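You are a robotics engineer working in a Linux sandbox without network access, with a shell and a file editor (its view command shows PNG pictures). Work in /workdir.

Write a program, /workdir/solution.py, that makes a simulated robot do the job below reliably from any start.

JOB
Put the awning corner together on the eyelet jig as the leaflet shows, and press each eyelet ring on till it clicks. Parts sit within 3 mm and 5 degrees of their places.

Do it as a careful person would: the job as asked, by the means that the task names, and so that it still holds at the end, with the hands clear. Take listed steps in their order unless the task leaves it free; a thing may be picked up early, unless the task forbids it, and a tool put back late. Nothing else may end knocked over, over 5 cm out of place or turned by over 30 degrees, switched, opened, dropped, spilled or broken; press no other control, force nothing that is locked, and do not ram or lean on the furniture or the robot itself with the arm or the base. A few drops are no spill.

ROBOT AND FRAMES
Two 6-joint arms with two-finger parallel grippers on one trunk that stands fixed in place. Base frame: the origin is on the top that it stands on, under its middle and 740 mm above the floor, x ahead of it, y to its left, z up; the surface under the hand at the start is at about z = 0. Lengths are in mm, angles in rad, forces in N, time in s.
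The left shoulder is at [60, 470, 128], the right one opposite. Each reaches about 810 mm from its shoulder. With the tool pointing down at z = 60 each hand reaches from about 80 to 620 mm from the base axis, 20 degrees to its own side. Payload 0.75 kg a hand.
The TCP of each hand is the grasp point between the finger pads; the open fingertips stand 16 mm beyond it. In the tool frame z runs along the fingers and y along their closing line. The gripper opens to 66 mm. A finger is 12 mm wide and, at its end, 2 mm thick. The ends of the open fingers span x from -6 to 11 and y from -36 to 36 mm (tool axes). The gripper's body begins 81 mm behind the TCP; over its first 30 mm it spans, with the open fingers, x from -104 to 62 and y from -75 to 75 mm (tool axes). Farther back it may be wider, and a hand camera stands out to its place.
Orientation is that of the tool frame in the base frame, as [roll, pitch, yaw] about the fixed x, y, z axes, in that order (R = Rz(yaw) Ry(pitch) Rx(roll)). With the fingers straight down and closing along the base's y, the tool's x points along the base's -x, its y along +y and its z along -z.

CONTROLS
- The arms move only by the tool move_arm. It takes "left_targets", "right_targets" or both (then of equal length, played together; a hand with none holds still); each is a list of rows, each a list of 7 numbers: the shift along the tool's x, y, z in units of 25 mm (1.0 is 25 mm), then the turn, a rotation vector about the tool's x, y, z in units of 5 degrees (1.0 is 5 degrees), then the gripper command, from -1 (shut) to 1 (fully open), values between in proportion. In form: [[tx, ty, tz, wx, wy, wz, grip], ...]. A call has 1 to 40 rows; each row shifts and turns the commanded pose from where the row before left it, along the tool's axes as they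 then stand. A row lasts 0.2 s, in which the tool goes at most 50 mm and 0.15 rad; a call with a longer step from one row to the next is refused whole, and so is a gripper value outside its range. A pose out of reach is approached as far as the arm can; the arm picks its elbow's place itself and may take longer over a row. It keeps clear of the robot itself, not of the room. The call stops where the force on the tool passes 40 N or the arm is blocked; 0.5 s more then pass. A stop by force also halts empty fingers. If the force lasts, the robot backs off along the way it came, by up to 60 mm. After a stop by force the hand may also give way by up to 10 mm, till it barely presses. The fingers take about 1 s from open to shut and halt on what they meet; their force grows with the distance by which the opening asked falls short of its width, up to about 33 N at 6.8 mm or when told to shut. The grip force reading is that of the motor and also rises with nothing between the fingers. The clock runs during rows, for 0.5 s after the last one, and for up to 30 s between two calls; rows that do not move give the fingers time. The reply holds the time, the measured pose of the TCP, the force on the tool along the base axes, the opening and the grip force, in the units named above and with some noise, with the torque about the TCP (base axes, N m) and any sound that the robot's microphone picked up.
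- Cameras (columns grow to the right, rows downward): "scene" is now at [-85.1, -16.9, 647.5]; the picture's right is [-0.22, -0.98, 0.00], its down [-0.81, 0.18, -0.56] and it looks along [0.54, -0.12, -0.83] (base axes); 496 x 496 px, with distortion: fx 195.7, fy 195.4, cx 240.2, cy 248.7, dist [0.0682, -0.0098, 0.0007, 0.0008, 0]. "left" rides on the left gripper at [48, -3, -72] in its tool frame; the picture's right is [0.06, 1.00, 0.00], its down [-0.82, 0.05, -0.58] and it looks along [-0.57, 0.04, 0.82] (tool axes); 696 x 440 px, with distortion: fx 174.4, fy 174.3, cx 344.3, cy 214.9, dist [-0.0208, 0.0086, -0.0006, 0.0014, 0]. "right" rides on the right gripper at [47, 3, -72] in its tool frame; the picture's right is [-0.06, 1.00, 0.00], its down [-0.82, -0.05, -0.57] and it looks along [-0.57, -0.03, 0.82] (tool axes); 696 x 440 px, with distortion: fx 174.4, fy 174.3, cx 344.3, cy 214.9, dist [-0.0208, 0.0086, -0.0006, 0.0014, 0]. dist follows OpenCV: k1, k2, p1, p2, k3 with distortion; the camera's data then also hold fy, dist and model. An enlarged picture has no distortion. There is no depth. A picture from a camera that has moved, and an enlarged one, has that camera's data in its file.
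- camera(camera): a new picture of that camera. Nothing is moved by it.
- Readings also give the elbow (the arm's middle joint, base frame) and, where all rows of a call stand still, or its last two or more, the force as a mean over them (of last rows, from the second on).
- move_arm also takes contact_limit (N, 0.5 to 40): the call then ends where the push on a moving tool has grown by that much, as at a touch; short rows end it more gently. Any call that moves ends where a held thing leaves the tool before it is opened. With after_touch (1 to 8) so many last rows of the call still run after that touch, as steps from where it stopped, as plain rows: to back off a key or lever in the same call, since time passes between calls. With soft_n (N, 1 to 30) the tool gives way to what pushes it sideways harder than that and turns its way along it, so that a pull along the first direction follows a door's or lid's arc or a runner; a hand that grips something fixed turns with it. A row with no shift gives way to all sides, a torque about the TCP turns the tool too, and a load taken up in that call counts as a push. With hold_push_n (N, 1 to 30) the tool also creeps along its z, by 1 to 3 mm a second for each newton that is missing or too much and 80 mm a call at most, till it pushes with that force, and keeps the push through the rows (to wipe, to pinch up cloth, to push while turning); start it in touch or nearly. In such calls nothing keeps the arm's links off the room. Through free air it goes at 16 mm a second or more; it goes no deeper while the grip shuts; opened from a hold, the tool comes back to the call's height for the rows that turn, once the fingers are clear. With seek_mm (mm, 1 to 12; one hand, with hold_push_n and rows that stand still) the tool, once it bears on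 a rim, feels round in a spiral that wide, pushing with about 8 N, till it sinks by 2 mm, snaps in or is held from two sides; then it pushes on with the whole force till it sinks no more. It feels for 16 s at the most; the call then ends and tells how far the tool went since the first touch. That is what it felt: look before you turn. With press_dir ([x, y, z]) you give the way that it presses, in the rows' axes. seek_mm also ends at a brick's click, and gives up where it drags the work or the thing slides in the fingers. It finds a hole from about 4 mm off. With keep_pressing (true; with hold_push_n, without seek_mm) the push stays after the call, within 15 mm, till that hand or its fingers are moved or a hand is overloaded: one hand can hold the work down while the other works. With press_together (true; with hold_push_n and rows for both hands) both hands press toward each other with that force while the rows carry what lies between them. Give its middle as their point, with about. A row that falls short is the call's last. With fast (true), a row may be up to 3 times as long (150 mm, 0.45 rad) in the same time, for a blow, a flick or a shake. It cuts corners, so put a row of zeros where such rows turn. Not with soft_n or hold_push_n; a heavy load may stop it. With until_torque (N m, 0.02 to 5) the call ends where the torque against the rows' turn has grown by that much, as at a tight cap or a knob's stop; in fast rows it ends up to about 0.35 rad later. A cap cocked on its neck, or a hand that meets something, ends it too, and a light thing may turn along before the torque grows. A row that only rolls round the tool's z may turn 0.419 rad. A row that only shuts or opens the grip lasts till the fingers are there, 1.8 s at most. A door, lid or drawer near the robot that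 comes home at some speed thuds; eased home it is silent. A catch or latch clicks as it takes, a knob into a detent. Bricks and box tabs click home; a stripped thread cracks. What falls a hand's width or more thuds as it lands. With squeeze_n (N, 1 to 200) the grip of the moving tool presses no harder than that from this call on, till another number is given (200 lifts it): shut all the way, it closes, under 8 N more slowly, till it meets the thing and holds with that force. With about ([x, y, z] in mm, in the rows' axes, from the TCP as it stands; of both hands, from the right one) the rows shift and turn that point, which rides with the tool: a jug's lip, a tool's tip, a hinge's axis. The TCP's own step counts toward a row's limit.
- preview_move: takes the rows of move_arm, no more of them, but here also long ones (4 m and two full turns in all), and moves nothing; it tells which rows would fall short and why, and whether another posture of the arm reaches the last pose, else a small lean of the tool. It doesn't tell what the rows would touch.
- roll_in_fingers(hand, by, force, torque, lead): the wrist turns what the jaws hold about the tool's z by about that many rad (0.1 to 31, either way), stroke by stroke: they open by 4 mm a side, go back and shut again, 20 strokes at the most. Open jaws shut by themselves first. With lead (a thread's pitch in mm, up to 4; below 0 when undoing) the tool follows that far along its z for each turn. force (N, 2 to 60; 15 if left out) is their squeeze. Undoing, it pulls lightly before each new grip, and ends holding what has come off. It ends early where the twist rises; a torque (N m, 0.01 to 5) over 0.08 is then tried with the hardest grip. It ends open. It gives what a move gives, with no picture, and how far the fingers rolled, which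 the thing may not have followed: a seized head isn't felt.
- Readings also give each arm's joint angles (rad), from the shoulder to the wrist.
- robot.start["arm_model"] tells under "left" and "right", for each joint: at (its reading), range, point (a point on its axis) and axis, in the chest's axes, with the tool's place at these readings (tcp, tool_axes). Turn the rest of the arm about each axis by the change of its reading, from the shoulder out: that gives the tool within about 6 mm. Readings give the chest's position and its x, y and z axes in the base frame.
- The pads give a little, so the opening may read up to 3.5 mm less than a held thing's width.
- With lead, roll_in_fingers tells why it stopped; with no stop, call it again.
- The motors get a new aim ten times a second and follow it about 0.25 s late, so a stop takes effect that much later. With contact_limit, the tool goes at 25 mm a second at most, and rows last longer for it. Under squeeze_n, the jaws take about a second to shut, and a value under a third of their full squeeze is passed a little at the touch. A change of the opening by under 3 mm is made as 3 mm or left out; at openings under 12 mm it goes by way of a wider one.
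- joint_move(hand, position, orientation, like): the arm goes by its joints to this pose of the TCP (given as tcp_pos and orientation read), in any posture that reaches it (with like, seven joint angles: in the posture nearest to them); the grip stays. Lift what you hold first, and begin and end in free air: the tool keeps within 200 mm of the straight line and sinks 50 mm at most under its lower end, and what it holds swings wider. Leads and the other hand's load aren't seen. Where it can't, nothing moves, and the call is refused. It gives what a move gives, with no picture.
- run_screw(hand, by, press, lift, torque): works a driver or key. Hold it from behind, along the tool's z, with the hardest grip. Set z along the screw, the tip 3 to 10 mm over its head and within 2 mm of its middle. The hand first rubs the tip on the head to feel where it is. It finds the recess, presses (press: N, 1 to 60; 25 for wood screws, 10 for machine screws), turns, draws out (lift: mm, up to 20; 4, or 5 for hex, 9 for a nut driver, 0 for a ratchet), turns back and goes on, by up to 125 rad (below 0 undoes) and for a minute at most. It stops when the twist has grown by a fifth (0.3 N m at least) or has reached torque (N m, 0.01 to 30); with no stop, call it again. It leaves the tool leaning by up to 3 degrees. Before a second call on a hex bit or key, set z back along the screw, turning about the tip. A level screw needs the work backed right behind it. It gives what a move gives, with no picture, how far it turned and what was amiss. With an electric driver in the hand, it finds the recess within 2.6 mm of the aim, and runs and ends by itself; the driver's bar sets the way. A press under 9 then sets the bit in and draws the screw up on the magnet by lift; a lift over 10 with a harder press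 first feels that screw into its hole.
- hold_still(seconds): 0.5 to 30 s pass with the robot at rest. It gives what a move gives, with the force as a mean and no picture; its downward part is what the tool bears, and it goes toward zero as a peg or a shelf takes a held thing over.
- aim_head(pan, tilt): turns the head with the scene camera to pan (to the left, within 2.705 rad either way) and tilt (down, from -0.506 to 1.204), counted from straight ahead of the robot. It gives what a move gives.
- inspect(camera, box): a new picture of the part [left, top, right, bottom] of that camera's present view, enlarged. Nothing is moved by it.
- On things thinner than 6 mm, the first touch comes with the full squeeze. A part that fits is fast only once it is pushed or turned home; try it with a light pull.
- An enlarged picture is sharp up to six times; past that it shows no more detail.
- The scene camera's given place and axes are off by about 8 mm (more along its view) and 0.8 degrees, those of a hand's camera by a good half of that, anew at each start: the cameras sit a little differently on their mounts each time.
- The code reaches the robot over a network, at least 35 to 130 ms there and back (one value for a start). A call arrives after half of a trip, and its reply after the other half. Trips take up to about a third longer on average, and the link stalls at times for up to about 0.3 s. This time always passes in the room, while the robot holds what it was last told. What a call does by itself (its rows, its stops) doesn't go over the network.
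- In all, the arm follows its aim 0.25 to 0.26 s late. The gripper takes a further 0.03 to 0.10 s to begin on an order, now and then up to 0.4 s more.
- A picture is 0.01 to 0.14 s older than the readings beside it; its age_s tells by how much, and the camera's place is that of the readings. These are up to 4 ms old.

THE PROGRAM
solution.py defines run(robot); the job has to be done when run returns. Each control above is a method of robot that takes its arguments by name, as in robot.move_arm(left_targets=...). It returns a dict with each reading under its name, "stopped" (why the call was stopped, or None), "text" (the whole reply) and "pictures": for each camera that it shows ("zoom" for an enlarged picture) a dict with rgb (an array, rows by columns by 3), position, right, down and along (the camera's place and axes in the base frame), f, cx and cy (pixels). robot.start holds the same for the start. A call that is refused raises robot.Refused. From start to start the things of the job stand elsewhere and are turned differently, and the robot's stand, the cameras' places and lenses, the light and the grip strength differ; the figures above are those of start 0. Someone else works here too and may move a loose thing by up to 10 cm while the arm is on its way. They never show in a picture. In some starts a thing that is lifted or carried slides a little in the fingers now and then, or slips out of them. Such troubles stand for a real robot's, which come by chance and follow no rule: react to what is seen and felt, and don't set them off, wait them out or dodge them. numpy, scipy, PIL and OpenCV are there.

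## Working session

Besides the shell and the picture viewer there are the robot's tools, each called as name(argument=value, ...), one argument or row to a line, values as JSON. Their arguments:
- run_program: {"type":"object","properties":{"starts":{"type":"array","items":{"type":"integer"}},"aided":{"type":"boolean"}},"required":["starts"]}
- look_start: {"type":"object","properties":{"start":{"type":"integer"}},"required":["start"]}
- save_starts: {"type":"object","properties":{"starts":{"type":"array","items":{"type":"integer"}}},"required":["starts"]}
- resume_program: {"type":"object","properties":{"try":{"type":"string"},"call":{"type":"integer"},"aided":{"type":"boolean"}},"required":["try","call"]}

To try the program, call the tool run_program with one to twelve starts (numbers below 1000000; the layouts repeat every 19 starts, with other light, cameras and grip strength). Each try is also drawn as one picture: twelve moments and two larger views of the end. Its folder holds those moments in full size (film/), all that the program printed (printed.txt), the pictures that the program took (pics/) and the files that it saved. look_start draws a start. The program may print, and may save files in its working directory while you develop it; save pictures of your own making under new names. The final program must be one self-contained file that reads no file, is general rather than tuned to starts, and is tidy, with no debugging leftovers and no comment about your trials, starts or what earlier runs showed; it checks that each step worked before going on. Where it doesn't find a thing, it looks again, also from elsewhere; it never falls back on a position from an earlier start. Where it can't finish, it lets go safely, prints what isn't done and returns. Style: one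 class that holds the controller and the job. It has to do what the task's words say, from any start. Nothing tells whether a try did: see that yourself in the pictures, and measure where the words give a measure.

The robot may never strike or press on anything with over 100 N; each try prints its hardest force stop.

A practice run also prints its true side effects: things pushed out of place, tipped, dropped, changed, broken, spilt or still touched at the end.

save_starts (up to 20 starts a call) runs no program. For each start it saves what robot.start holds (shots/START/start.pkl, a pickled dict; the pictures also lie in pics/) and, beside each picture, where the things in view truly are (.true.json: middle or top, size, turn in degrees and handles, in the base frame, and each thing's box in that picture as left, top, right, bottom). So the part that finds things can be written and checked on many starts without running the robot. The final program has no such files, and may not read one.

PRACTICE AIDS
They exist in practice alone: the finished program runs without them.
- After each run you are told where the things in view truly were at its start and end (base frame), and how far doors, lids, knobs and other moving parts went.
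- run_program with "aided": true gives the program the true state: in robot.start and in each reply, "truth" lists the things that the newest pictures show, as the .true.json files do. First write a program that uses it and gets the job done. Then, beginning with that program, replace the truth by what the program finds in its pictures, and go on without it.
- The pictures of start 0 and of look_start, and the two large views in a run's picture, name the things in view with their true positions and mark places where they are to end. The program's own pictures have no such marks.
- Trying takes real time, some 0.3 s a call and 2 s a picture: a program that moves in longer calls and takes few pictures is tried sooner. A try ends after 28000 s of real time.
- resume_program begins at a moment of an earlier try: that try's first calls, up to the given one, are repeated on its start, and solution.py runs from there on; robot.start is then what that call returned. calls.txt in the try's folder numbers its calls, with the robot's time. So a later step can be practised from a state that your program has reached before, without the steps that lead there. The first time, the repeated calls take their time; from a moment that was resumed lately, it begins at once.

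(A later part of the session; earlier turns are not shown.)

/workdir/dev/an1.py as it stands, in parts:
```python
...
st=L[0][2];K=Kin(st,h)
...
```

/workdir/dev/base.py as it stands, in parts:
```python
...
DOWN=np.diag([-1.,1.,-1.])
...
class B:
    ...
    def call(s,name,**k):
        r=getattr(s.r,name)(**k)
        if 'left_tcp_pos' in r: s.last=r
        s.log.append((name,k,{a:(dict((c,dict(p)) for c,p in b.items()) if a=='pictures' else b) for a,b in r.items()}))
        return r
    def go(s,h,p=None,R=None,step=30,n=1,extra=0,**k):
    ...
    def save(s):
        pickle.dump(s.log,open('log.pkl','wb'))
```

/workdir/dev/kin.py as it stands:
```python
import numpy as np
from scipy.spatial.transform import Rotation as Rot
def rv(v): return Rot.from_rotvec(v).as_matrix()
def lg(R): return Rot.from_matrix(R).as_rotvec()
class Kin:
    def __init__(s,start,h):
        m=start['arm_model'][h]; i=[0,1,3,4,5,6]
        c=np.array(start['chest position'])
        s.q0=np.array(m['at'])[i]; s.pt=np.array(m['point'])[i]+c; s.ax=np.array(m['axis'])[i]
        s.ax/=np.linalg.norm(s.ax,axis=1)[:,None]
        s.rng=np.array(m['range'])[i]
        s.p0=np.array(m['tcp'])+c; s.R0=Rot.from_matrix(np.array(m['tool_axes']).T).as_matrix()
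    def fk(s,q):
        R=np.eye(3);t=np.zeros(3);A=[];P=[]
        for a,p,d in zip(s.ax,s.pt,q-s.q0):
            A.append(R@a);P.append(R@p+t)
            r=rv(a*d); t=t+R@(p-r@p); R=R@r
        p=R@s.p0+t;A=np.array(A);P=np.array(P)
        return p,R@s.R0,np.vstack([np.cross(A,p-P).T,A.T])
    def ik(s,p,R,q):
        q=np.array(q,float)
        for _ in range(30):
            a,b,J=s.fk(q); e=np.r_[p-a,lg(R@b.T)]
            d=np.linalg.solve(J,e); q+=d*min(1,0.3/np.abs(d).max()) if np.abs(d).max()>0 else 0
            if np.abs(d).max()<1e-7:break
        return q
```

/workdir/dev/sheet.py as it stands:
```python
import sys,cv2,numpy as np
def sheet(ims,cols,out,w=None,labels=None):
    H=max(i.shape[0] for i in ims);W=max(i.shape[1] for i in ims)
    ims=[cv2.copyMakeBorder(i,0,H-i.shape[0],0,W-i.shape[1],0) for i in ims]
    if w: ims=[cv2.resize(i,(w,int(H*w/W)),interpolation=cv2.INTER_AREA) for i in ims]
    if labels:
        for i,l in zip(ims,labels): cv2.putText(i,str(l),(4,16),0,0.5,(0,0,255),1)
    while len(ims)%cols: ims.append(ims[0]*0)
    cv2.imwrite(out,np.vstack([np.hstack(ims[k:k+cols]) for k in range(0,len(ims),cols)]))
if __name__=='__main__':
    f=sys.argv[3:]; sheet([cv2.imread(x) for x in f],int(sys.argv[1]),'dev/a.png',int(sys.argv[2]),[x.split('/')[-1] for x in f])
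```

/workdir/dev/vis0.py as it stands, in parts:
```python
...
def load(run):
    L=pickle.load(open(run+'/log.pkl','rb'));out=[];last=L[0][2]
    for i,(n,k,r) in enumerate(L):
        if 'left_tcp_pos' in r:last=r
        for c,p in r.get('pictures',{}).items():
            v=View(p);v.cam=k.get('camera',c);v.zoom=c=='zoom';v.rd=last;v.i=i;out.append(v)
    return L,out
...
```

View /workdir/dev/a.png

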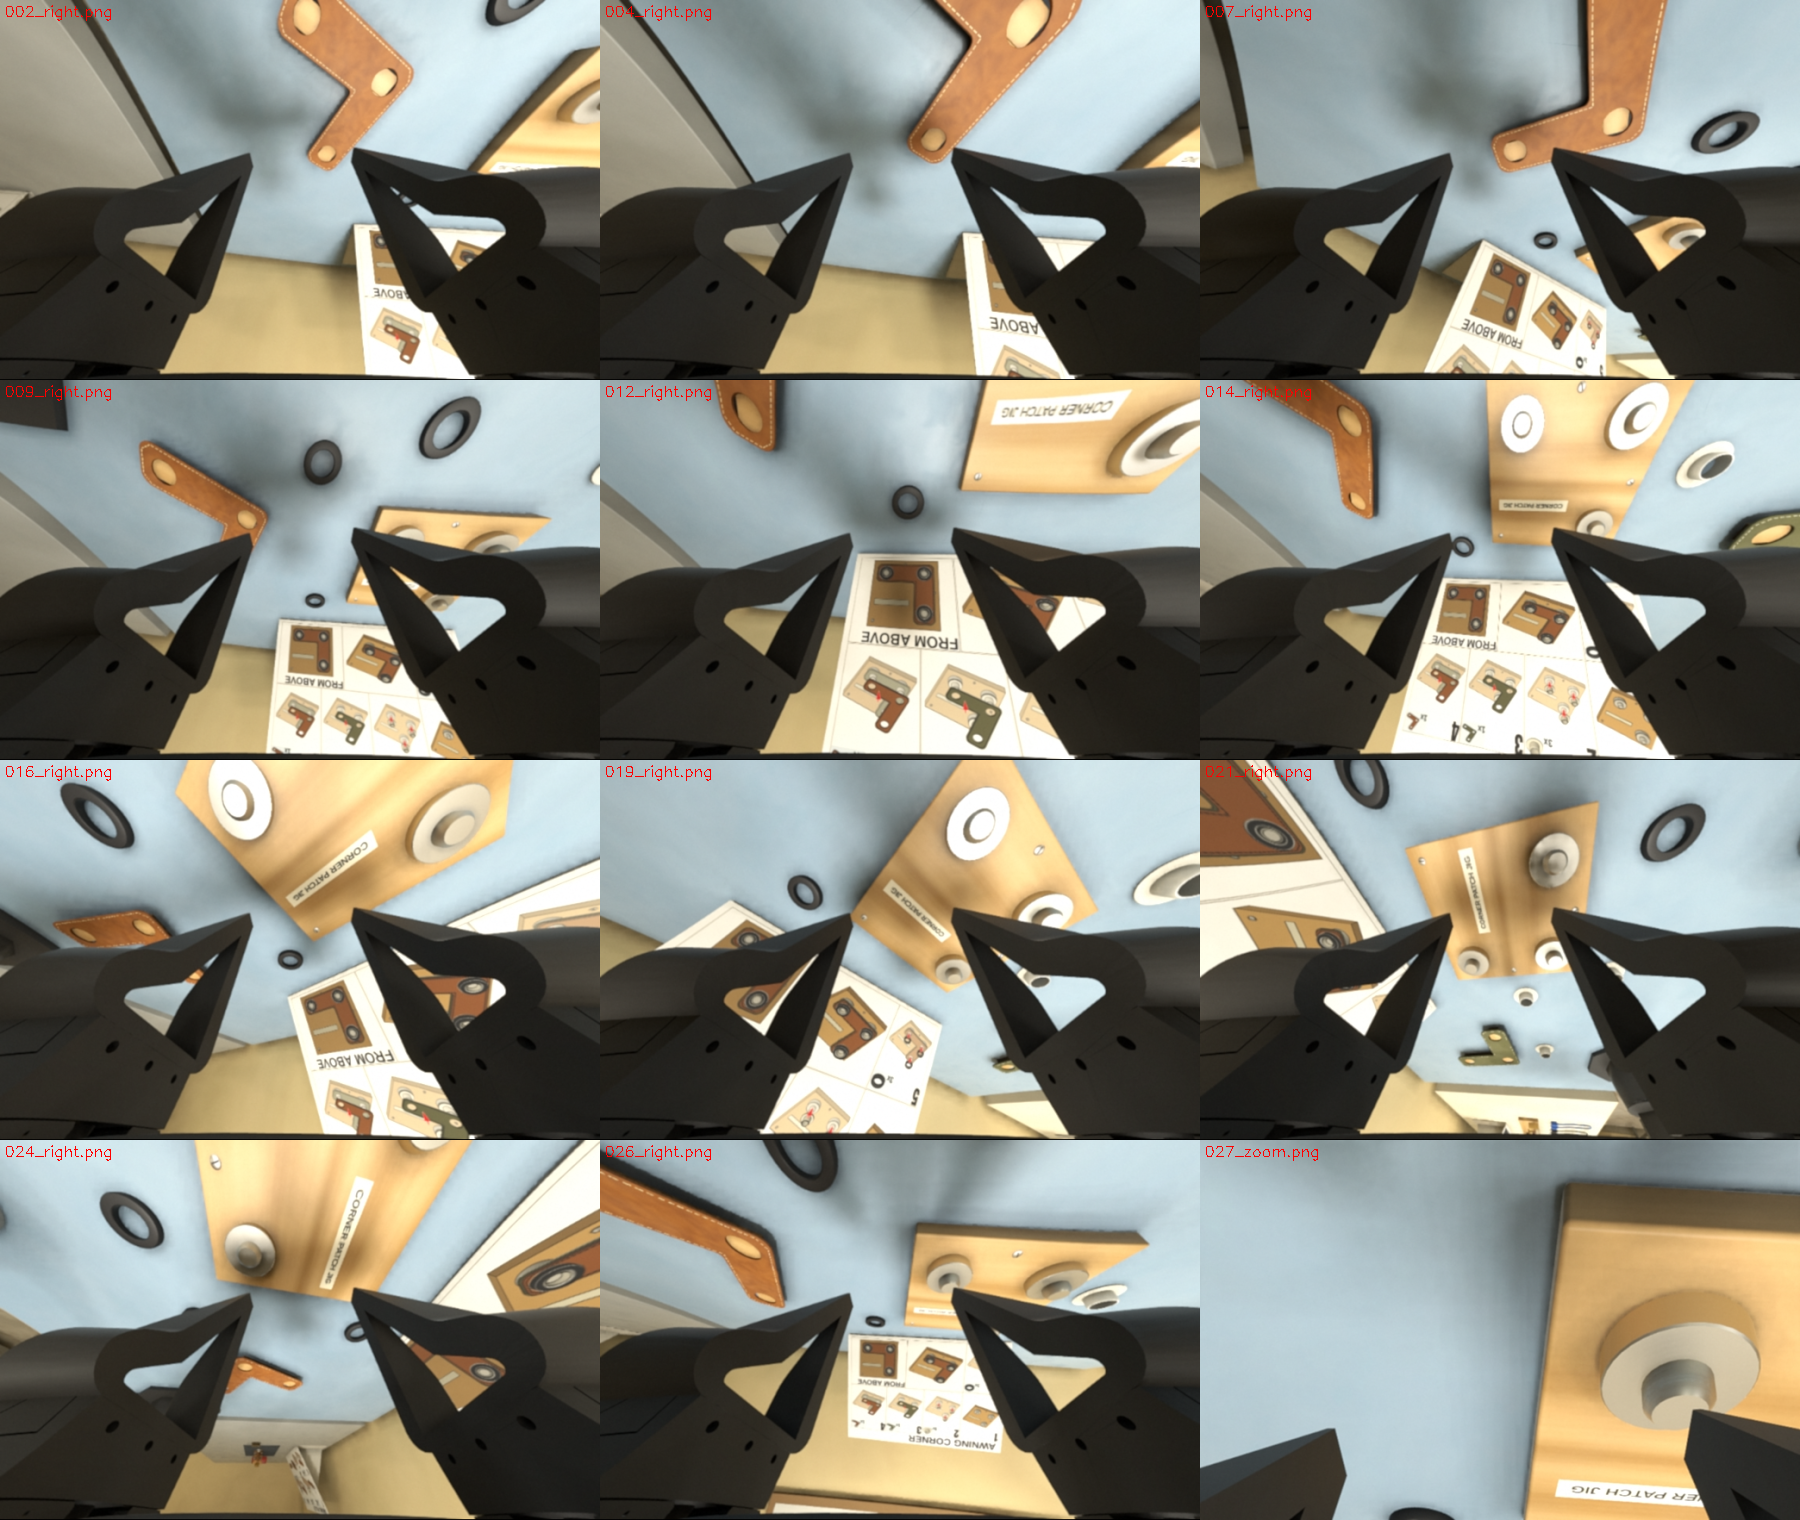

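```bash
cd /workdir; cat dev/an1.py; cat > dev/an2.py <<'E'
import sys,pickle;sys.path.insert(0,'dev')
from kin import *
np.set_printoptions(precision=3,suppress=True,linewidth=200)
L=pickle.load(open('runs/006_start4/log.pkl','rb'));st=L[0][2]
for h in('left','right'):
    k=Kin(st,h);print(k.q0,k.pt,k.ax,k.p0,k.R0,sep='\n')
    p=np.array(st[h+'_tcp_pos']);R=Rot.from_euler('xyz',st[h+'_orientation']).as_matrix()
    X=[];Y=[];Q=[]
    for n,a,r in L[1:]:
        if n=='move_arm' and h+'_targets' in a:
            for row in a[h+'_targets']:
                p=p+R@np.array(row[:3])*25;R=R@rv(np.array(row[3:6])*np.radians(5))
            qr=np.array(r[h+'_joint angles'])[[0,1,3,4,5,6]]
            q=k.ik(np.array(r[h+'_tcp_pos']),Rot.from_euler('xyz',r[h+'_orientation']).as_matrix(),qr);c=k.ik(p,R,q)
            J=k.fk(q)[2];tau=J[:3].T@r[h+'_contact_force']/1000+J[3:].T@r[h+'_torque']
            X.append(q-c);Y.append(tau);Q.append(q-qr)
    X=np.array(X);Y=np.array(Y);print(np.c_[X*1000,Y]);print(np.mean(Q,0),np.std(Q,0))
E
python3 dev/an2.py; ls runs/008_start4/pics runs/008_start4/film runs/008_start4
```

```text
import pickle,sys;sys.path.insert(0,'dev')
from kin import *
np.set_printoptions(precision=1,suppress=True,linewidth=200)
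L=pickle.load(open('runs/004_start4/log.pkl','rb'));h='right'
st=L[0][2];K=Kin(st,h)
p=np.array(st[h+'_tcp_pos']);R=Rot.from_euler('xyz',st[h+'_orientation']).as_matrix()
for n,k,r in L[1:]:
    if n!='move_arm':continue
    for w in k[h+'_targets']:
        p=p+R@np.array(w[:3])*25;R=R@rv(np.radians(5)*np.array(w[3:6]))
    qr=np.array(r[h+'_joint angles'])[[0,1,3,4,5,6]]
    qc=K.ik(p,R,qr); qm=K.ik(np.array(r[h+'_tcp_pos']),Rot.from_euler('xyz',r[h+'_orientation']).as_matrix(),qr)
    J=K.fk(qr)[2]; tau=J[:3].T@np.array(r[h+'_contact_force'])/1000+J[3:].T@np.array(r[h+'_torque'])
    print(p,'qm',(qm-[1.1,.7,.6,0,1.8,1.1])*1000,'err',(qm-qc)*1000,'rd',(qr-qm)*1000,'tau',np.round(tau,2).tolist())
print(J)
[ 0.613 -0.335  1.518  0.     1.976  0.611]
[[ 60.1 470.1  80.1]
 [ 60.1 470.1 128.1]
 [ 25.4 494.5 431. ]
 [176.8 388.  506.8]
 [252.5 334.8 544.7]
 [251.  335.7 439.9]]
[[ 0.     0.    -1.   ]
 [ 0.575  0.818  0.   ]
 [ 0.575  0.818  0.   ]
 [-0.757  0.533 -0.379]
 [ 0.576  0.818 -0.   ]
 [ 0.014 -0.009  1.   ]]
[249.8 336.6 344.9]
[[-1.     0.002 -0.013]
 [ 0.001  1.     0.009]
 [ 0.013  0.009 -1.   ]]
[[  5.212  -0.191   4.038   3.865   9.634   6.228   0.137   0.355   1.314   0.073   0.844   0.051]
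 [  5.139   0.358   5.077   3.706   8.114   3.567   0.221  -0.072   0.919   0.126   0.753   0.061]
 [ -5.638  22.344 -10.721   5.103   8.801  -0.564  -0.373   0.164  -1.108  -0.173  -0.84    0.021]
 [ -3.068   9.828  -3.909   0.75   -3.963  -8.826  -0.042  -0.292  -1.3    -0.011  -0.649  -0.02 ]
 [ -6.238  -3.257  12.888  -3.584   2.65   -6.875  -0.255   0.147   1.142  -0.13    0.719  -0.01 ]
 [  4.802  45.826 -71.651  -2.862  44.572   2.039  -0.404  -0.19    0.429  -0.125   0.891   0.02 ]
 [  4.63   31.048 -10.797  -5.804   8.633   7.714   0.116  -0.002  -1.048   0.04   -1.102   0.009]
 [  4.807  29.128 -11.666  -7.596   8.832  -3.931  -0.067  -0.376  -1.128  -0.056  -0.97   -0.02 ]
 [ -5.54   34.34  -12.517  -2.763   7.512  -4.969   0.193  -0.363  -1.535   0.148  -1.326  -0.002]
 [ -2.631   6.943   2.948  -9.209   6.277   6.921   0.268   0.694   1.691   0.154   1.594   0.049]
 [  1.758  15.582  -4.201  -3.124   1.853  -3.676  -0.058  -0.083  -1.529  -0.082  -0.923  -0.051]
 [  1.323  -4.511  -4.589  -1.346   3.056  -4.598  -0.165  -0.316  -0.408  -0.135  -0.081  -0.02 ]
 [ -5.667  10.615  -2.504  -1.03    1.145  -4.144   0.475  -0.053  -1.248  -0.196  -0.756  -0.008]
 [  5.218  -3.537  12.867  -7.92   -4.398   6.686   0.226   0.374   1.209   0.131   0.573   0.011]
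 [  2.064   3.916  10.267   3.568  -0.557   2.215   0.164   0.13    0.66    0.116   0.384   0.04 ]
 [ -9.316  11.02   -7.107   3.113  -2.166  -8.105  -0.048  -0.329  -1.606  -0.268  -0.367  -0.043]
 [  1.96   -3.524  14.609   2.237  -9.687  -2.283   0.286   0.129   1.05    0.197   0.587   0.03 ]]
[ 0.     0.001 -0.001  0.     0.     0.   ] [0.001 0.001 0.002 0.001 0.001 0.001]
[-0.003 -0.065  1.734  0.001  1.493  0.004]
[[  60.1 -469.9   80.1]
 [  60.1 -469.9  128.1]
 [ 100.1 -470.   431.4]
 [ 299.1 -470.5  411.6]
 [ 398.7 -470.8  401.8]
 [ 396.5 -470.6  297.1]]
[[ 0.     0.     1.   ]
 [ 0.003  1.     0.   ]
 [ 0.003  1.     0.   ]
 [ 0.995 -0.003 -0.099]
 [ 0.003  1.     0.001]
 [-0.021  0.001 -1.   ]]
[ 394.6 -470.5  202.1]
[[-1.     0.007 -0.02 ]
 [ 0.007  1.     0.001]
 [ 0.02   0.001 -1.   ]]
[[ -3.712   7.494  -0.963  -8.207  -2.84    3.673  -0.026   0.129  -0.689  -0.064  -0.513  -0.05 ]
 [  5.013  -4.916  12.122  -6.056  -0.049   8.865   0.278   0.371   1.095   0.174   0.531  -0.   ]
 [ -4.006  -4.04    9.407  -9.944   0.753  13.198  -0.375   0.254   1.119  -0.128   0.534   0.081]
 [ -0.13    3.55   15.32  -16.364  -4.205   0.605  -0.514   0.393   1.296  -0.285   0.619  -0.009]
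 [  5.998   3.419   7.551 -12.145   1.751   9.438  -0.152   0.908   1.589  -0.046   0.999   0.011]
 [ -1.59  -38.547  98.962 -15.186 -50.487 -11.187  -0.362   0.68    0.767  -0.072   0.723  -0.04 ]
 [ -0.924  23.112  21.055 -16.952 -18.389  -9.545  -0.168  -1.07   -2.303  -0.048  -1.778  -0.043]
 [ -2.11   18.908  23.585 -13.746  -5.532  -1.308  -0.159   0.909   1.061  -0.106   0.558   0.054]
 [ -9.051  -5.302  39.839 -14.012 -16.643  -1.743  -0.139   1.058   1.91   -0.047   1.539   0.051]
 [  2.551  19.784  22.55  -18.92  -10.197  -8.363   0.278  -0.283  -0.372   0.067  -0.207  -0.06 ]
 [ -9.944  23.316  13.355 -15.014  -6.663  12.756   0.027   0.155  -1.275  -0.253  -0.921   0.041]
 [ -9.997   2.966  19.392 -19.48   -8.806  11.597  -0.003  -0.53   -0.284  -0.186   0.099  -0.069]
 [ -0.362  17.998  12.086 -22.631 -12.789   6.451   0.059  -0.004  -0.824   0.01   -0.589   0.032]
 [ -1.594   1.699   8.243 -21.381  -9.249   6.06   -0.059  -0.858  -0.863  -0.021  -0.135   0.019]
 [-11.93    1.781  16.408 -21.915 -13.073  13.614   0.181  -0.491  -0.493  -0.069  -0.105  -0.021]
 [ -1.896  14.719  25.654 -25.009 -13.724   7.481  -0.166   0.639   0.77   -0.08    0.091   0.041]
 [ -1.771  -3.587  17.651  -6.55  -12.943   0.656   0.046   0.315   1.239   0.113   0.559   0.04 ]]
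[ 0.    -0.001  0.001 -0.    -0.001  0.   ] [0.001 0.001 0.002 0.001 0.001 0.001]
runs/008_start4:
calls.txt
film
film.png
log.pkl
pics
printed.txt
solution.py

runs/008_start4/film:
00_0s.png
01_6s.png
02_6s.png
03_12s.png
04_12s.png
05_18s.png
06_18s.png
07_28s.png
08_28s.png
09_32s.png
10_32s.png
11_32s.png

runs/008_start4/pics:
000_left.json
000_left.png
000_right.json
000_right.png
000_scene.json
000_scene.png
005_zoom.json
005_zoom.png
007_zoom.json
007_zoom.png
009_zoom.json
009_zoom.png
015_zoom.json
015_zoom.png
017_zoom.json
017_zoom.png
020_zoom.json
020_zoom.png
022_zoom.json
022_zoom.png
023_scene.json
023_scene.png
```

```bash
cd /workdir; python3 dev/sheet.py 3 640 runs/008_start4/pics/0{15,17,20}_zoom.png runs/008_start4/film/{02,07,11}*.png
```

```text
(no output)
```

View /workdir/dev/a.png

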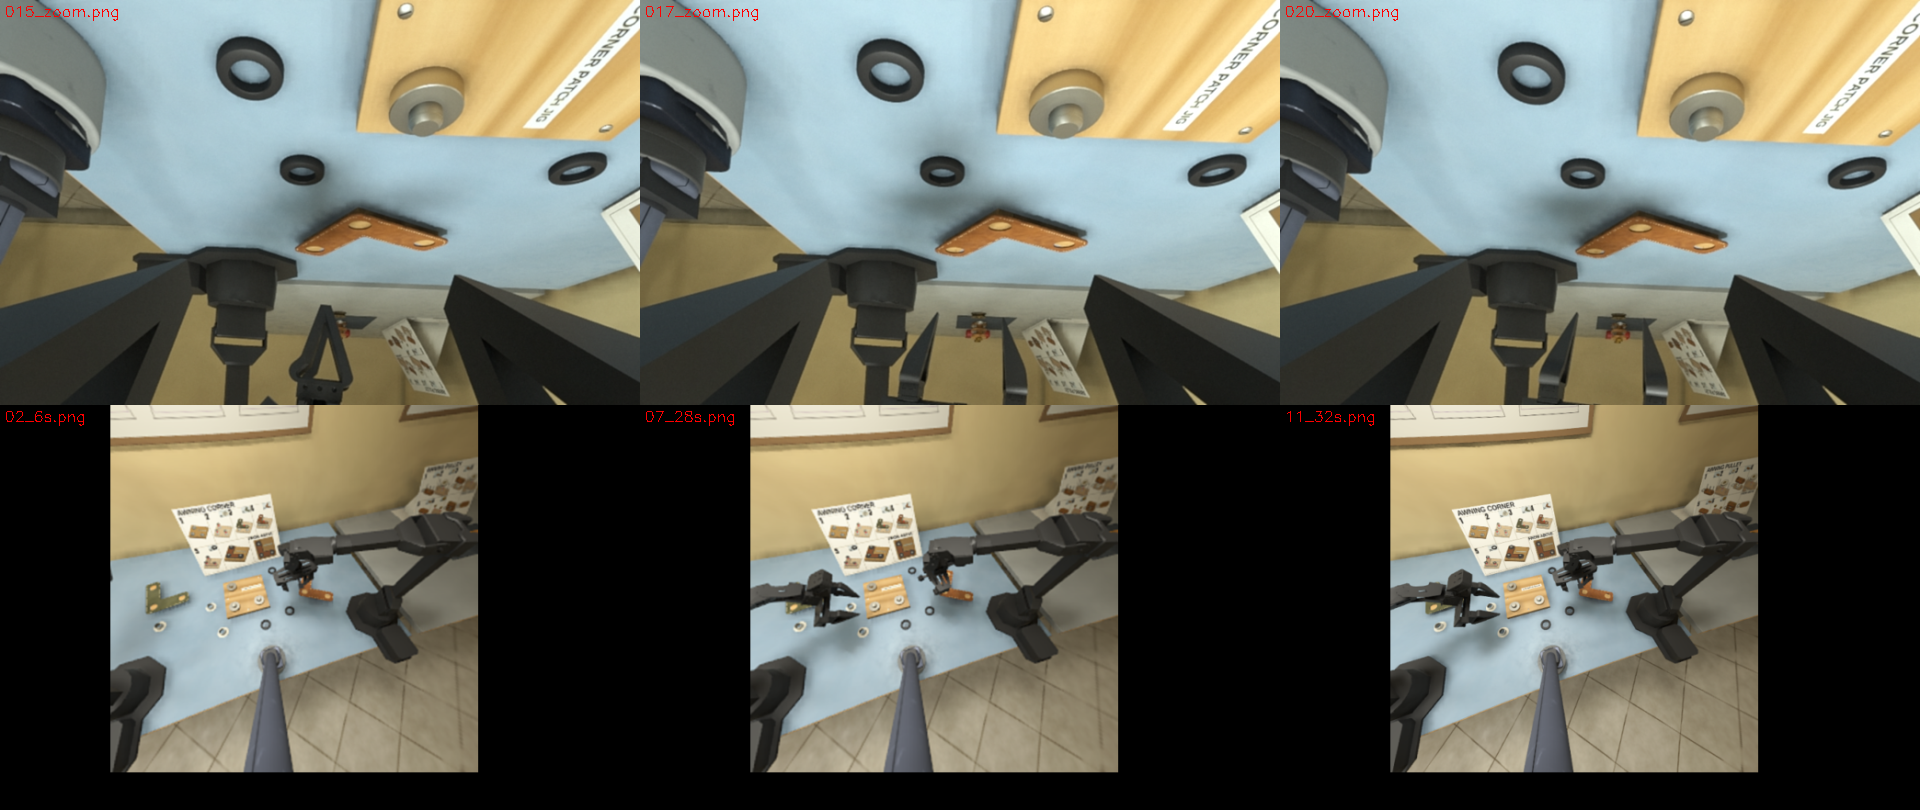

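```bash
cd /workdir; cat > dev/e6.py <<'E'
def run(robot):
    b=B(robot)
    import io,contextlib
    with contextlib.redirect_stdout(io.StringIO()):
        b.go('right',[260,-470,260],DOWN,extra=0)
        b.go('left',[260,470,260],DOWN,extra=2)
        b.call('aim_head',pan=0.,tilt=1.15)
        r=b.call('camera',camera='scene')
        b.call('inspect',camera='scene',box=[80,130,260,310])
        b.call('inspect',camera='scene',box=[230,130,410,310])
        for h in('left','right'): b.call('inspect',camera=h,box=[260,140,440,254])
    b.save()
E
cat dev/kin.py dev/base.py dev/e6.py > solution.py
```

```text
(no output)
```

run_program(
  starts=[0,1],
)

```text
start 0: the program ran to its end; ended at 8 s after 8 calls; force stops 0; side effects: none; picture: runs/009_start0/film.png
truly, at the start (base frame, mm): canvas corner patch middle [412.0, 246.0, 16.0], turned -100.0 degrees; leather wear strip middle [358.0, -451.0, 16.0], turned -113.0 degrees; eyelet barrel middle [187.0, 42.0, 9.0], turned -84.0 degrees; eyelet barrel middle [442.0, -221.0, 9.0], turned -40.0 degrees; eyelet barrel middle [150.0, 110.0, 9.0], turned 86.0 degrees; eyelet ring middle [315.0, -280.0, 4.0], turned 66.0 degrees; eyelet ring middle [434.0, 103.0, 4.0], turned -65.0 degrees; eyelet ring middle [155.0, -297.0, 4.0], turned 30.0 degrees; batten rest middle [413.0, 244.0, 7.0], turned -100.0 degrees; leaflet middle [611.0, -100.0, 133.0], turned -90.0 degrees; batten rest middle [359.0, -453.0, 7.0], turned -113.0 degrees
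truly, at the end (base frame, mm): canvas corner patch middle [412.0, 246.0, 16.0], turned -100.0 degrees; leather wear strip middle [358.0, -451.0, 16.0], turned -113.0 degrees; eyelet barrel middle [187.0, 42.0, 9.0], turned -84.0 degrees; eyelet barrel middle [442.0, -221.0, 9.0], turned -40.0 degrees; eyelet barrel middle [150.0, 110.0, 9.0], turned 86.0 degrees; eyelet ring middle [315.0, -280.0, 4.0], turned 66.0 degrees; eyelet ring middle [434.0, 103.0, 4.0], turned -65.0 degrees; eyelet ring middle [155.0, -297.0, 4.0], turned 30.0 degrees; batten rest middle [359.0, -453.0, 7.0], turned -113.0 degrees; batten rest middle [413.0, 244.0, 7.0], turned -100.0 degrees

start 1: the program ran to its end; ended at 8 s after 8 calls; force stops 0; side effects: none; picture: runs/009_start1/film.png
truly, at the start (base frame, mm): canvas corner patch middle [255.0, 259.0, 16.0], turned -92.0 degrees; leather wear strip middle [489.0, -355.0, 16.0], turned -99.0 degrees; eyelet barrel middle [460.0, -60.0, 9.0], turned 17.0 degrees; eyelet barrel middle [327.0, 96.0, 9.0], turned -59.0 degrees; eyelet barrel middle [436.0, 27.0, 9.0], turned -164.0 degrees; eyelet ring middle [114.0, -33.0, 4.0], turned 27.0 degrees; eyelet ring middle [326.0, -363.0, 4.0], turned -45.0 degrees; eyelet ring middle [388.0, -212.0, 4.0], turned -173.0 degrees; leaflet middle [607.0, 24.0, 133.0], turned -91.0 degrees; batten rest middle [256.0, 257.0, 7.0], turned -92.0 degrees; batten rest middle [491.0, -357.0, 7.0], turned -99.0 degrees
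truly, at the end (base frame, mm): canvas corner patch middle [255.0, 259.0, 16.0], turned -92.0 degrees; leather wear strip middle [489.0, -355.0, 16.0], turned -99.0 degrees; eyelet barrel middle [460.0, -60.0, 9.0], turned 17.0 degrees; eyelet barrel middle [327.0, 96.0, 9.0], turned -59.0 degrees; eyelet barrel middle [436.0, 27.0, 9.0], turned -164.0 degrees; eyelet ring middle [114.0, -33.0, 4.0], turned 27.0 degrees; eyelet ring middle [326.0, -363.0, 4.0], turned -45.0 degrees; eyelet ring middle [388.0, -212.0, 4.0], turned -173.0 degrees; batten rest middle [256.0, 257.0, 7.0], turned -92.0 degrees; batten rest middle [491.0, -357.0, 7.0], turned -99.0 degrees
```

```bash
cd /workdir; python3 dev/sheet.py 5 400 runs/009_start0/pics/00[4-8]*.png runs/009_start1/pics/00[4-8]*.png; cat runs/009_start0/pics/004*json runs/009_start0/pics/005*json
```

```text
{"position": [-96.2, -0.0, 635.4], "right": [-0.0015, -1.0, 0.0], "down": [-0.9134, 0.0013, -0.4071], "along": [0.4071, -0.0006, -0.9134], "f": 195.7, "cx": 240.2, "cy": 248.7, "fy": 195.4, "dist": [0.0682, -0.0098, 0.0007, 0.0008, 0], "model": "radial", "age_s": 0.04}cat: 'runs/009_start0/pics/004*json': No such file or directory
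```

View /workdir/dev/a.png

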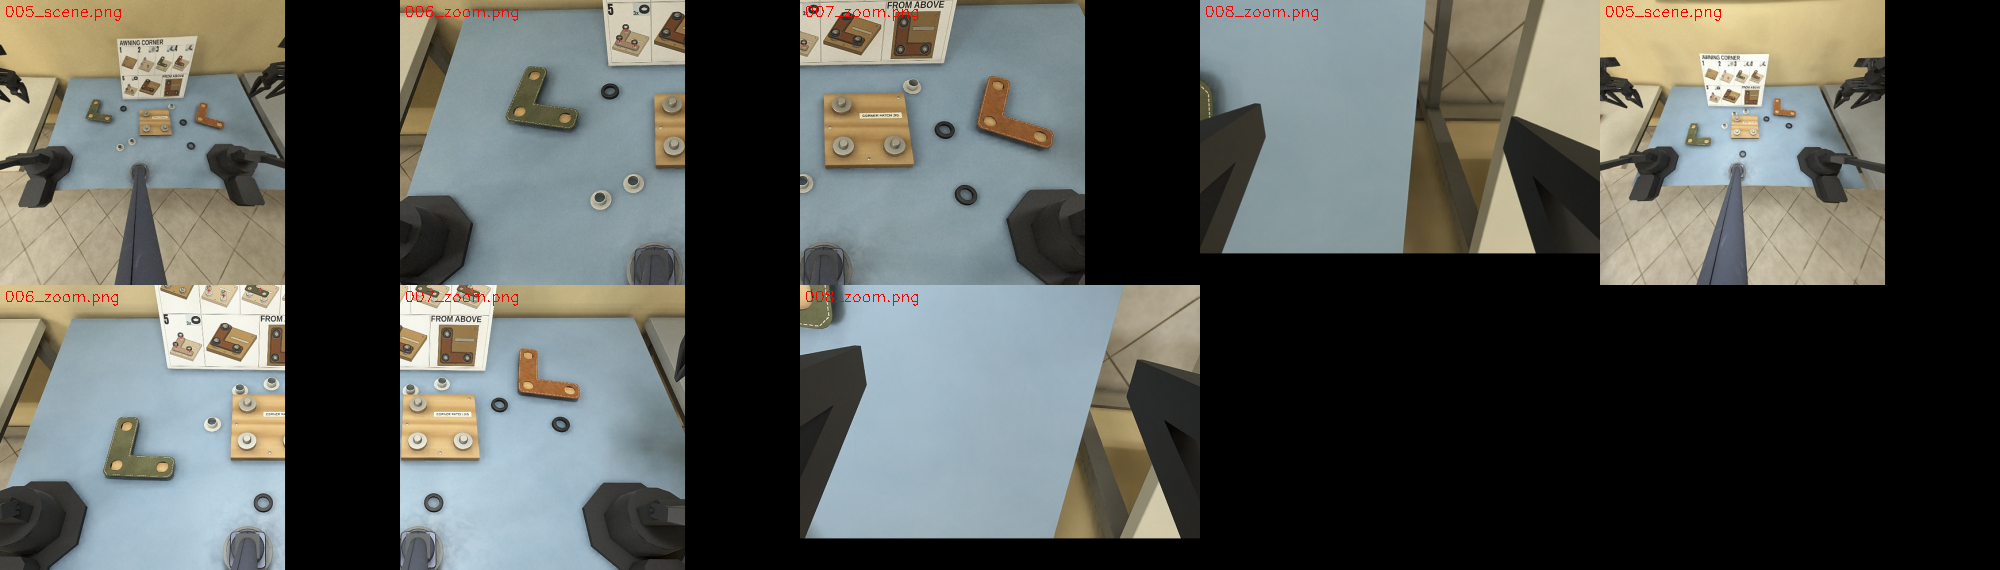

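```bash
cd /workdir; cat > dev/e6.py <<'E'
def run(robot):
    b=B(robot)
    import io,contextlib
    with contextlib.redirect_stdout(io.StringIO()):
        b.go('right',[200,-260,200],DOWN,extra=0)
        b.go('left',[200,260,200],DOWN,extra=2)
        for h in('left','right'): b.call('inspect',camera=h,box=[260,140,440,254])
        b.go('right',[260,-470,260],DOWN,extra=0)
        b.go('left',[260,470,260],DOWN,extra=2)
        b.call('aim_head',pan=0.,tilt=1.15)
        r=b.call('camera',camera='scene')
        b.call('inspect',camera='scene',box=[80,135,265,320])
        b.call('inspect',camera='scene',box=[225,135,410,320])
    b.save()
E
cat dev/kin.py dev/base.py dev/e6.py > solution.py
```

```text
(no output)
```

run_program(
  starts=[19,20,2,3,4,5,6,7,8,9],
)

```text
start 19: the program ran to its end; ended at 11 s after 10 calls; force stops 0; side effects: none; picture: runs/010_start19/film.png
truly, at the start (base frame, mm): canvas corner patch middle [412.0, 246.0, 16.0], turned -100.0 degrees; leather wear strip middle [358.0, -451.0, 16.0], turned -113.0 degrees; eyelet barrel middle [187.0, 42.0, 9.0], turned -84.0 degrees; eyelet barrel middle [442.0, -221.0, 9.0], turned -40.0 degrees; eyelet barrel middle [150.0, 110.0, 9.0], turned 86.0 degrees; eyelet ring middle [315.0, -279.0, 4.0], turned 66.0 degrees; eyelet ring middle [434.0, 103.0, 4.0], turned -65.0 degrees; eyelet ring middle [155.0, -297.0, 4.0], turned 30.0 degrees; batten rest middle [413.0, 244.0, 7.0], turned -100.0 degrees; leaflet middle [611.0, -100.0, 133.0], turned -90.0 degrees
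truly, at the end (base frame, mm): canvas corner patch middle [412.0, 246.0, 16.0], turned -100.0 degrees; leather wear strip middle [358.0, -451.0, 16.0], turned -113.0 degrees; eyelet barrel middle [187.0, 42.0, 9.0], turned -84.0 degrees; eyelet barrel middle [442.0, -221.0, 9.0], turned -40.0 degrees; eyelet barrel middle [150.0, 110.0, 9.0], turned 86.0 degrees; eyelet ring middle [315.0, -279.0, 4.0], turned 66.0 degrees; eyelet ring middle [434.0, 103.0, 4.0], turned -65.0 degrees; eyelet ring middle [155.0, -297.0, 4.0], turned 30.0 degrees; batten rest middle [359.0, -453.0, 7.0], turned -113.0 degrees; batten rest middle [413.0, 244.0, 7.0], turned -100.0 degrees

start 20: the program ran to its end; ended at 11 s after 10 calls; force stops 0; side effects: none; picture: runs/010_start20/film.png
truly, at the start (base frame, mm): canvas corner patch middle [255.0, 259.0, 16.0], turned -92.0 degrees; leather wear strip middle [489.0, -355.0, 16.0], turned -99.0 degrees; eyelet barrel middle [460.0, -60.0, 9.0], turned 17.0 degrees; eyelet barrel middle [327.0, 96.0, 9.0], turned -59.0 degrees; eyelet barrel middle [436.0, 27.0, 9.0], turned -164.0 degrees; eyelet ring middle [114.0, -33.0, 4.0], turned 27.0 degrees; eyelet ring middle [326.0, -363.0, 4.0], turned -45.0 degrees; eyelet ring middle [388.0, -212.0, 4.0], turned -173.0 degrees; batten rest middle [256.0, 257.0, 7.0], turned -92.0 degrees; leaflet middle [607.0, 24.0, 133.0], turned -91.0 degrees; batten rest middle [491.0, -357.0, 7.0], turned -99.0 degrees
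truly, at the end (base frame, mm): canvas corner patch middle [255.0, 259.0, 16.0], turned -92.0 degrees; leather wear strip middle [489.0, -355.0, 16.0], turned -99.0 degrees; eyelet barrel middle [460.0, -60.0, 9.0], turned 17.0 degrees; eyelet barrel middle [327.0, 96.0, 9.0], turned -59.0 degrees; eyelet barrel middle [436.0, 27.0, 9.0], turned -164.0 degrees; eyelet ring middle [114.0, -33.0, 4.0], turned 27.0 degrees; eyelet ring middle [326.0, -363.0, 4.0], turned -45.0 degrees; eyelet ring middle [388.0, -212.0, 4.0], turned -173.0 degrees; batten rest middle [256.0, 257.0, 7.0], turned -92.0 degrees; batten rest middle [491.0, -357.0, 7.0], turned -99.0 degrees

start 2: the program ran to its end; ended at 11 s after 10 calls; force stops 0; side effects: none; picture: runs/010_start2/film.png
truly, at the start (base frame, mm): canvas corner patch middle [283.0, 358.0, 16.0], turned -60.0 degrees; leather wear strip middle [308.0, -357.0, 16.0], turned -109.0 degrees; eyelet barrel middle [177.0, 143.0, 9.0], turned -128.0 degrees; eyelet barrel middle [356.0, 56.0, 9.0], turned -44.0 degrees; eyelet barrel middle [342.0, 148.0, 9.0], turned 34.0 degrees; eyelet ring middle [8.0, -112.0, 4.0], turned -72.0 degrees; eyelet ring middle [230.0, -198.0, 4.0], turned -114.0 degrees; eyelet ring middle [340.0, -168.0, 4.0], turned -42.0 degrees; leaflet middle [511.0, 0.0, 133.0], turned -90.0 degrees; batten rest middle [285.0, 358.0, 7.0], turned -60.0 degrees; batten rest middle [309.0, -358.0, 7.0], turned -109.0 degrees
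truly, at the end (base frame, mm): canvas corner patch middle [283.0, 358.0, 16.0], turned -60.0 degrees; leather wear strip middle [308.0, -357.0, 16.0], turned -109.0 degrees; eyelet barrel middle [177.0, 143.0, 9.0], turned -128.0 degrees; eyelet barrel middle [356.0, 56.0, 9.0], turned -44.0 degrees; eyelet barrel middle [342.0, 148.0, 9.0], turned 34.0 degrees; eyelet ring middle [8.0, -112.0, 4.0], turned -72.0 degrees; eyelet ring middle [230.0, -198.0, 4.0], turned -114.0 degrees; eyelet ring middle [340.0, -168.0, 4.0], turned -42.0 degrees; batten rest middle [285.0, 358.0, 7.0], turned -60.0 degrees; batten rest middle [309.0, -358.0, 7.0], turned -109.0 degrees

start 3: the program ran to its end; ended at 11 s after 10 calls; force stops 0; side effects: none; picture: runs/010_start3/film.png
truly, at the start (base frame, mm): canvas corner patch middle [372.0, 265.0, 16.0], turned -90.0 degrees; leather wear strip middle [412.0, -350.0, 16.0], turned -82.0 degrees; eyelet barrel middle [207.0, 223.0, 9.0], turned 93.0 degrees; eyelet barrel middle [177.0, 2.0, 9.0], turned -39.0 degrees; eyelet barrel middle [222.0, 95.0, 9.0], turned 86.0 degrees; eyelet ring middle [160.0, -165.0, 4.0], turned -50.0 degrees; eyelet ring middle [150.0, -258.0, 4.0], turned 118.0 degrees; eyelet ring middle [273.0, -239.0, 4.0], turned -57.0 degrees; batten rest middle [373.0, 263.0, 7.0], turned -90.0 degrees; leaflet middle [577.0, -22.0, 133.0], turned -92.0 degrees; batten rest middle [413.0, -351.0, 7.0], turned -82.0 degrees
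truly, at the end (base frame, mm): canvas corner patch middle [372.0, 265.0, 16.0], turned -90.0 degrees; leather wear strip middle [412.0, -350.0, 16.0], turned -82.0 degrees; eyelet barrel middle [207.0, 223.0, 9.0], turned 93.0 degrees; eyelet barrel middle [177.0, 2.0, 9.0], turned -39.0 degrees; eyelet barrel middle [222.0, 95.0, 9.0], turned 86.0 degrees; eyelet ring middle [160.0, -165.0, 4.0], turned -50.0 degrees; eyelet ring middle [150.0, -258.0, 4.0], turned 118.0 degrees; eyelet ring middle [273.0, -239.0, 4.0], turned -57.0 degrees; batten rest middle [413.0, -351.0, 7.0], turned -82.0 degrees; batten rest middle [373.0, 263.0, 7.0], turned -90.0 degrees

start 4: the program ran to its end; ended at 11 s after 10 calls; force stops 0; side effects: none; picture: runs/010_start4/film.png
truly, at the start (base frame, mm): canvas corner patch middle [430.0, 387.0, 16.0], turned -83.0 degrees; leather wear strip middle [270.0, -298.0, 16.0], turned -120.0 degrees; eyelet barrel middle [304.0, 210.0, 9.0], turned -61.0 degrees; eyelet barrel middle [170.0, 168.0, 9.0], turned 23.0 degrees; eyelet barrel middle [273.0, 407.0, 9.0], turned -19.0 degrees; eyelet ring middle [432.0, -106.0, 4.0], turned -132.0 degrees; eyelet ring middle [148.0, -7.0, 4.0], turned -173.0 degrees; eyelet ring middle [179.0, -125.0, 4.0], turned 57.0 degrees; batten rest middle [270.0, -300.0, 7.0], turned -120.0 degrees; batten rest middle [432.0, 385.0, 7.0], turned -83.0 degrees
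truly, at the end (base frame, mm): canvas corner patch middle [430.0, 387.0, 16.0], turned -83.0 degrees; leather wear strip middle [270.0, -298.0, 16.0], turned -120.0 degrees; eyelet barrel middle [304.0, 210.0, 9.0], turned -61.0 degrees; eyelet barrel middle [170.0, 168.0, 9.0], turned 23.0 degrees; eyelet barrel middle [273.0, 407.0, 9.0], turned -19.0 degrees; eyelet ring middle [432.0, -106.0, 4.0], turned -132.0 degrees; eyelet ring middle [148.0, -7.0, 4.0], turned -173.0 degrees; eyelet ring middle [179.0, -125.0, 4.0], turned 57.0 degrees; batten rest middle [432.0, 385.0, 7.0], turned -83.0 degrees; batten rest middle [270.0, -300.0, 7.0], turned -120.0 degrees

start 5: the program ran to its end; ended at 10 s after 10 calls; force stops 0; side effects: none; picture: runs/010_start5/film.png
truly, at the start (base frame, mm): canvas corner patch middle [312.0, 208.0, 16.0], turned -78.0 degrees; leather wear strip middle [334.0, -445.0, 16.0], turned -79.0 degrees; eyelet barrel middle [154.0, 56.0, 9.0], turned 40.0 degrees; eyelet barrel middle [133.0, -83.0, 9.0], turned -105.0 degrees; eyelet barrel middle [406.0, -14.0, 9.0], turned -104.0 degrees; eyelet ring middle [266.0, -269.0, 4.0], turned -170.0 degrees; eyelet ring middle [103.0, -266.0, 4.0], turned -156.0 degrees; eyelet ring middle [353.0, -264.0, 4.0], turned 140.0 degrees; batten rest middle [314.0, 207.0, 7.0], turned -78.0 degrees; leaflet middle [568.0, -120.0, 133.0], turned -89.0 degrees; batten rest middle [336.0, -447.0, 7.0], turned -79.0 degrees
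truly, at the end (base frame, mm): canvas corner patch middle [312.0, 208.0, 16.0], turned -78.0 degrees; leather wear strip middle [334.0, -445.0, 16.0], turned -79.0 degrees; eyelet barrel middle [154.0, 56.0, 9.0], turned 40.0 degrees; eyelet barrel middle [133.0, -83.0, 9.0], turned -105.0 degrees; eyelet barrel middle [406.0, -14.0, 9.0], turned -104.0 degrees; eyelet ring middle [266.0, -269.0, 4.0], turned -170.0 degrees; eyelet ring middle [103.0, -266.0, 4.0], turned -156.0 degrees; eyelet ring middle [353.0, -264.0, 4.0], turned 140.0 degrees; batten rest middle [336.0, -447.0, 7.0], turned -79.0 degrees; batten rest middle [314.0, 207.0, 7.0], turned -78.0 degrees

start 6: the program ran to its end; ended at 11 s after 10 calls; force stops 0; side effects: none; picture: runs/010_start6/film.png
truly, at the start (base frame, mm): canvas corner patch middle [364.0, 257.0, 16.0], turned -75.0 degrees; leather wear strip middle [421.0, -434.0, 16.0], turned -107.0 degrees; eyelet barrel middle [404.0, 12.0, 9.0], turned -20.0 degrees; eyelet barrel middle [314.0, 46.0, 9.0], turned 85.0 degrees; eyelet barrel middle [80.0, 188.0, 9.0], turned 3.0 degrees; eyelet ring middle [201.0, -386.0, 4.0], turned 21.0 degrees; eyelet ring middle [415.0, -169.0, 4.0], turned 162.0 degrees; eyelet ring middle [303.0, -264.0, 4.0], turned 151.0 degrees; batten rest middle [366.0, 256.0, 7.0], turned -75.0 degrees; leaflet middle [561.0, -100.0, 133.0], turned -90.0 degrees; batten rest middle [422.0, -436.0, 7.0], turned -107.0 degrees
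truly, at the end (base frame, mm): canvas corner patch middle [364.0, 257.0, 16.0], turned -75.0 degrees; leather wear strip middle [421.0, -434.0, 16.0], turned -107.0 degrees; eyelet barrel middle [404.0, 12.0, 9.0], turned -20.0 degrees; eyelet barrel middle [314.0, 46.0, 9.0], turned 85.0 degrees; eyelet barrel middle [80.0, 188.0, 9.0], turned 3.0 degrees; eyelet ring middle [201.0, -386.0, 4.0], turned 21.0 degrees; eyelet ring middle [415.0, -169.0, 4.0], turned 162.0 degrees; eyelet ring middle [303.0, -264.0, 4.0], turned 151.0 degrees; batten rest middle [422.0, -436.0, 7.0], turned -107.0 degrees; batten rest middle [366.0, 256.0, 7.0], turned -75.0 degrees

start 7: the program ran to its end; ended at 11 s after 10 calls; force stops 0; side effects: none; picture: runs/010_start7/film.png
truly, at the start (base frame, mm): canvas corner patch middle [313.0, 301.0, 16.0], turned -69.0 degrees; leather wear strip middle [384.0, -345.0, 16.0], turned -89.0 degrees; eyelet barrel middle [445.0, -96.0, 9.0], turned 149.0 degrees; eyelet barrel middle [358.0, 107.0, 9.0], turned -82.0 degrees; eyelet barrel middle [89.0, -24.0, 9.0], turned -84.0 degrees; eyelet ring middle [455.0, -172.0, 4.0], turned 170.0 degrees; eyelet ring middle [335.0, -202.0, 4.0], turned -99.0 degrees; eyelet ring middle [169.0, -295.0, 4.0], turned 170.0 degrees; batten rest middle [386.0, -347.0, 7.0], turned -89.0 degrees; leaflet middle [609.0, -116.0, 133.0], turned -92.0 degrees; batten rest middle [315.0, 300.0, 7.0], turned -69.0 degrees
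truly, at the end (base frame, mm): canvas corner patch middle [313.0, 301.0, 16.0], turned -69.0 degrees; leather wear strip middle [384.0, -345.0, 16.0], turned -89.0 degrees; eyelet barrel middle [445.0, -96.0, 9.0], turned 149.0 degrees; eyelet barrel middle [358.0, 107.0, 9.0], turned -82.0 degrees; eyelet barrel middle [89.0, -24.0, 9.0], turned -84.0 degrees; eyelet ring middle [455.0, -172.0, 4.0], turned 170.0 degrees; eyelet ring middle [335.0, -202.0, 4.0], turned -99.0 degrees; eyelet ring middle [169.0, -295.0, 4.0], turned 170.0 degrees; batten rest middle [315.0, 300.0, 7.0], turned -69.0 degrees; batten rest middle [386.0, -347.0, 7.0], turned -89.0 degrees

start 8: the program ran to its end; ended at 11 s after 10 calls; force stops 0; side effects: none; picture: runs/010_start8/film.png
truly, at the start (base frame, mm): canvas corner patch middle [233.0, 238.0, 16.0], turned -108.0 degrees; leather wear strip middle [365.0, -442.0, 16.0], turned -126.0 degrees; eyelet barrel middle [136.0, -24.0, 9.0], turned 159.0 degrees; eyelet barrel middle [242.0, 91.0, 9.0], turned 8.0 degrees; eyelet barrel middle [400.0, 90.0, 9.0], turned -133.0 degrees; eyelet ring middle [408.0, -126.0, 4.0], turned 66.0 degrees; eyelet ring middle [420.0, -24.0, 4.0], turned 102.0 degrees; eyelet ring middle [105.0, -287.0, 4.0], turned 157.0 degrees; leaflet middle [561.0, -100.0, 133.0], turned -90.0 degrees; batten rest middle [234.0, 236.0, 7.0], turned -108.0 degrees; batten rest middle [366.0, -444.0, 7.0], turned -126.0 degrees
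truly, at the end (base frame, mm): canvas corner patch middle [233.0, 238.0, 16.0], turned -108.0 degrees; leather wear strip middle [365.0, -442.0, 16.0], turned -126.0 degrees; eyelet barrel middle [136.0, -24.0, 9.0], turned 159.0 degrees; eyelet barrel middle [242.0, 91.0, 9.0], turned 8.0 degrees; eyelet barrel middle [400.0, 90.0, 9.0], turned -133.0 degrees; eyelet ring middle [408.0, -126.0, 4.0], turned 66.0 degrees; eyelet ring middle [420.0, -24.0, 4.0], turned 102.0 degrees; eyelet ring middle [105.0, -287.0, 4.0], turned 157.0 degrees; batten rest middle [366.0, -444.0, 7.0], turned -126.0 degrees; batten rest middle [234.0, 236.0, 7.0], turned -108.0 degrees

start 9: the program ran to its end; ended at 11 s after 10 calls; force stops 0; side effects: none; picture: runs/010_start9/film.png
truly, at the start (base frame, mm): canvas corner patch middle [348.0, 243.0, 16.0], turned -96.0 degrees; leather wear strip middle [349.0, -351.0, 16.0], turned -88.0 degrees; eyelet barrel middle [94.0, 38.0, 9.0], turned -132.0 degrees; eyelet barrel middle [341.0, 90.0, 9.0], turned 165.0 degrees; eyelet barrel middle [413.0, 55.0, 9.0], turned 115.0 degrees; eyelet ring middle [412.0, -207.0, 4.0], turned -113.0 degrees; eyelet ring middle [284.0, -216.0, 4.0], turned -48.0 degrees; eyelet ring middle [408.0, -22.0, 4.0], turned -90.0 degrees; batten rest middle [349.0, 242.0, 7.0], turned -96.0 degrees; leaflet middle [561.0, -50.0, 133.0], turned -90.0 degrees; batten rest middle [351.0, -352.0, 7.0], turned -88.0 degrees
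truly, at the end (base frame, mm): canvas corner patch middle [348.0, 243.0, 16.0], turned -96.0 degrees; leather wear strip middle [349.0, -351.0, 16.0], turned -88.0 degrees; eyelet barrel middle [94.0, 38.0, 9.0], turned -132.0 degrees; eyelet barrel middle [341.0, 90.0, 9.0], turned 165.0 degrees; eyelet barrel middle [413.0, 55.0, 9.0], turned 115.0 degrees; eyelet ring middle [412.0, -207.0, 4.0], turned -113.0 degrees; eyelet ring middle [284.0, -216.0, 4.0], turned -48.0 degrees; eyelet ring middle [408.0, -22.0, 4.0], turned -90.0 degrees; batten rest middle [351.0, -352.0, 7.0], turned -88.0 degrees; batten rest middle [349.0, 242.0, 7.0], turned -96.0 degrees
```

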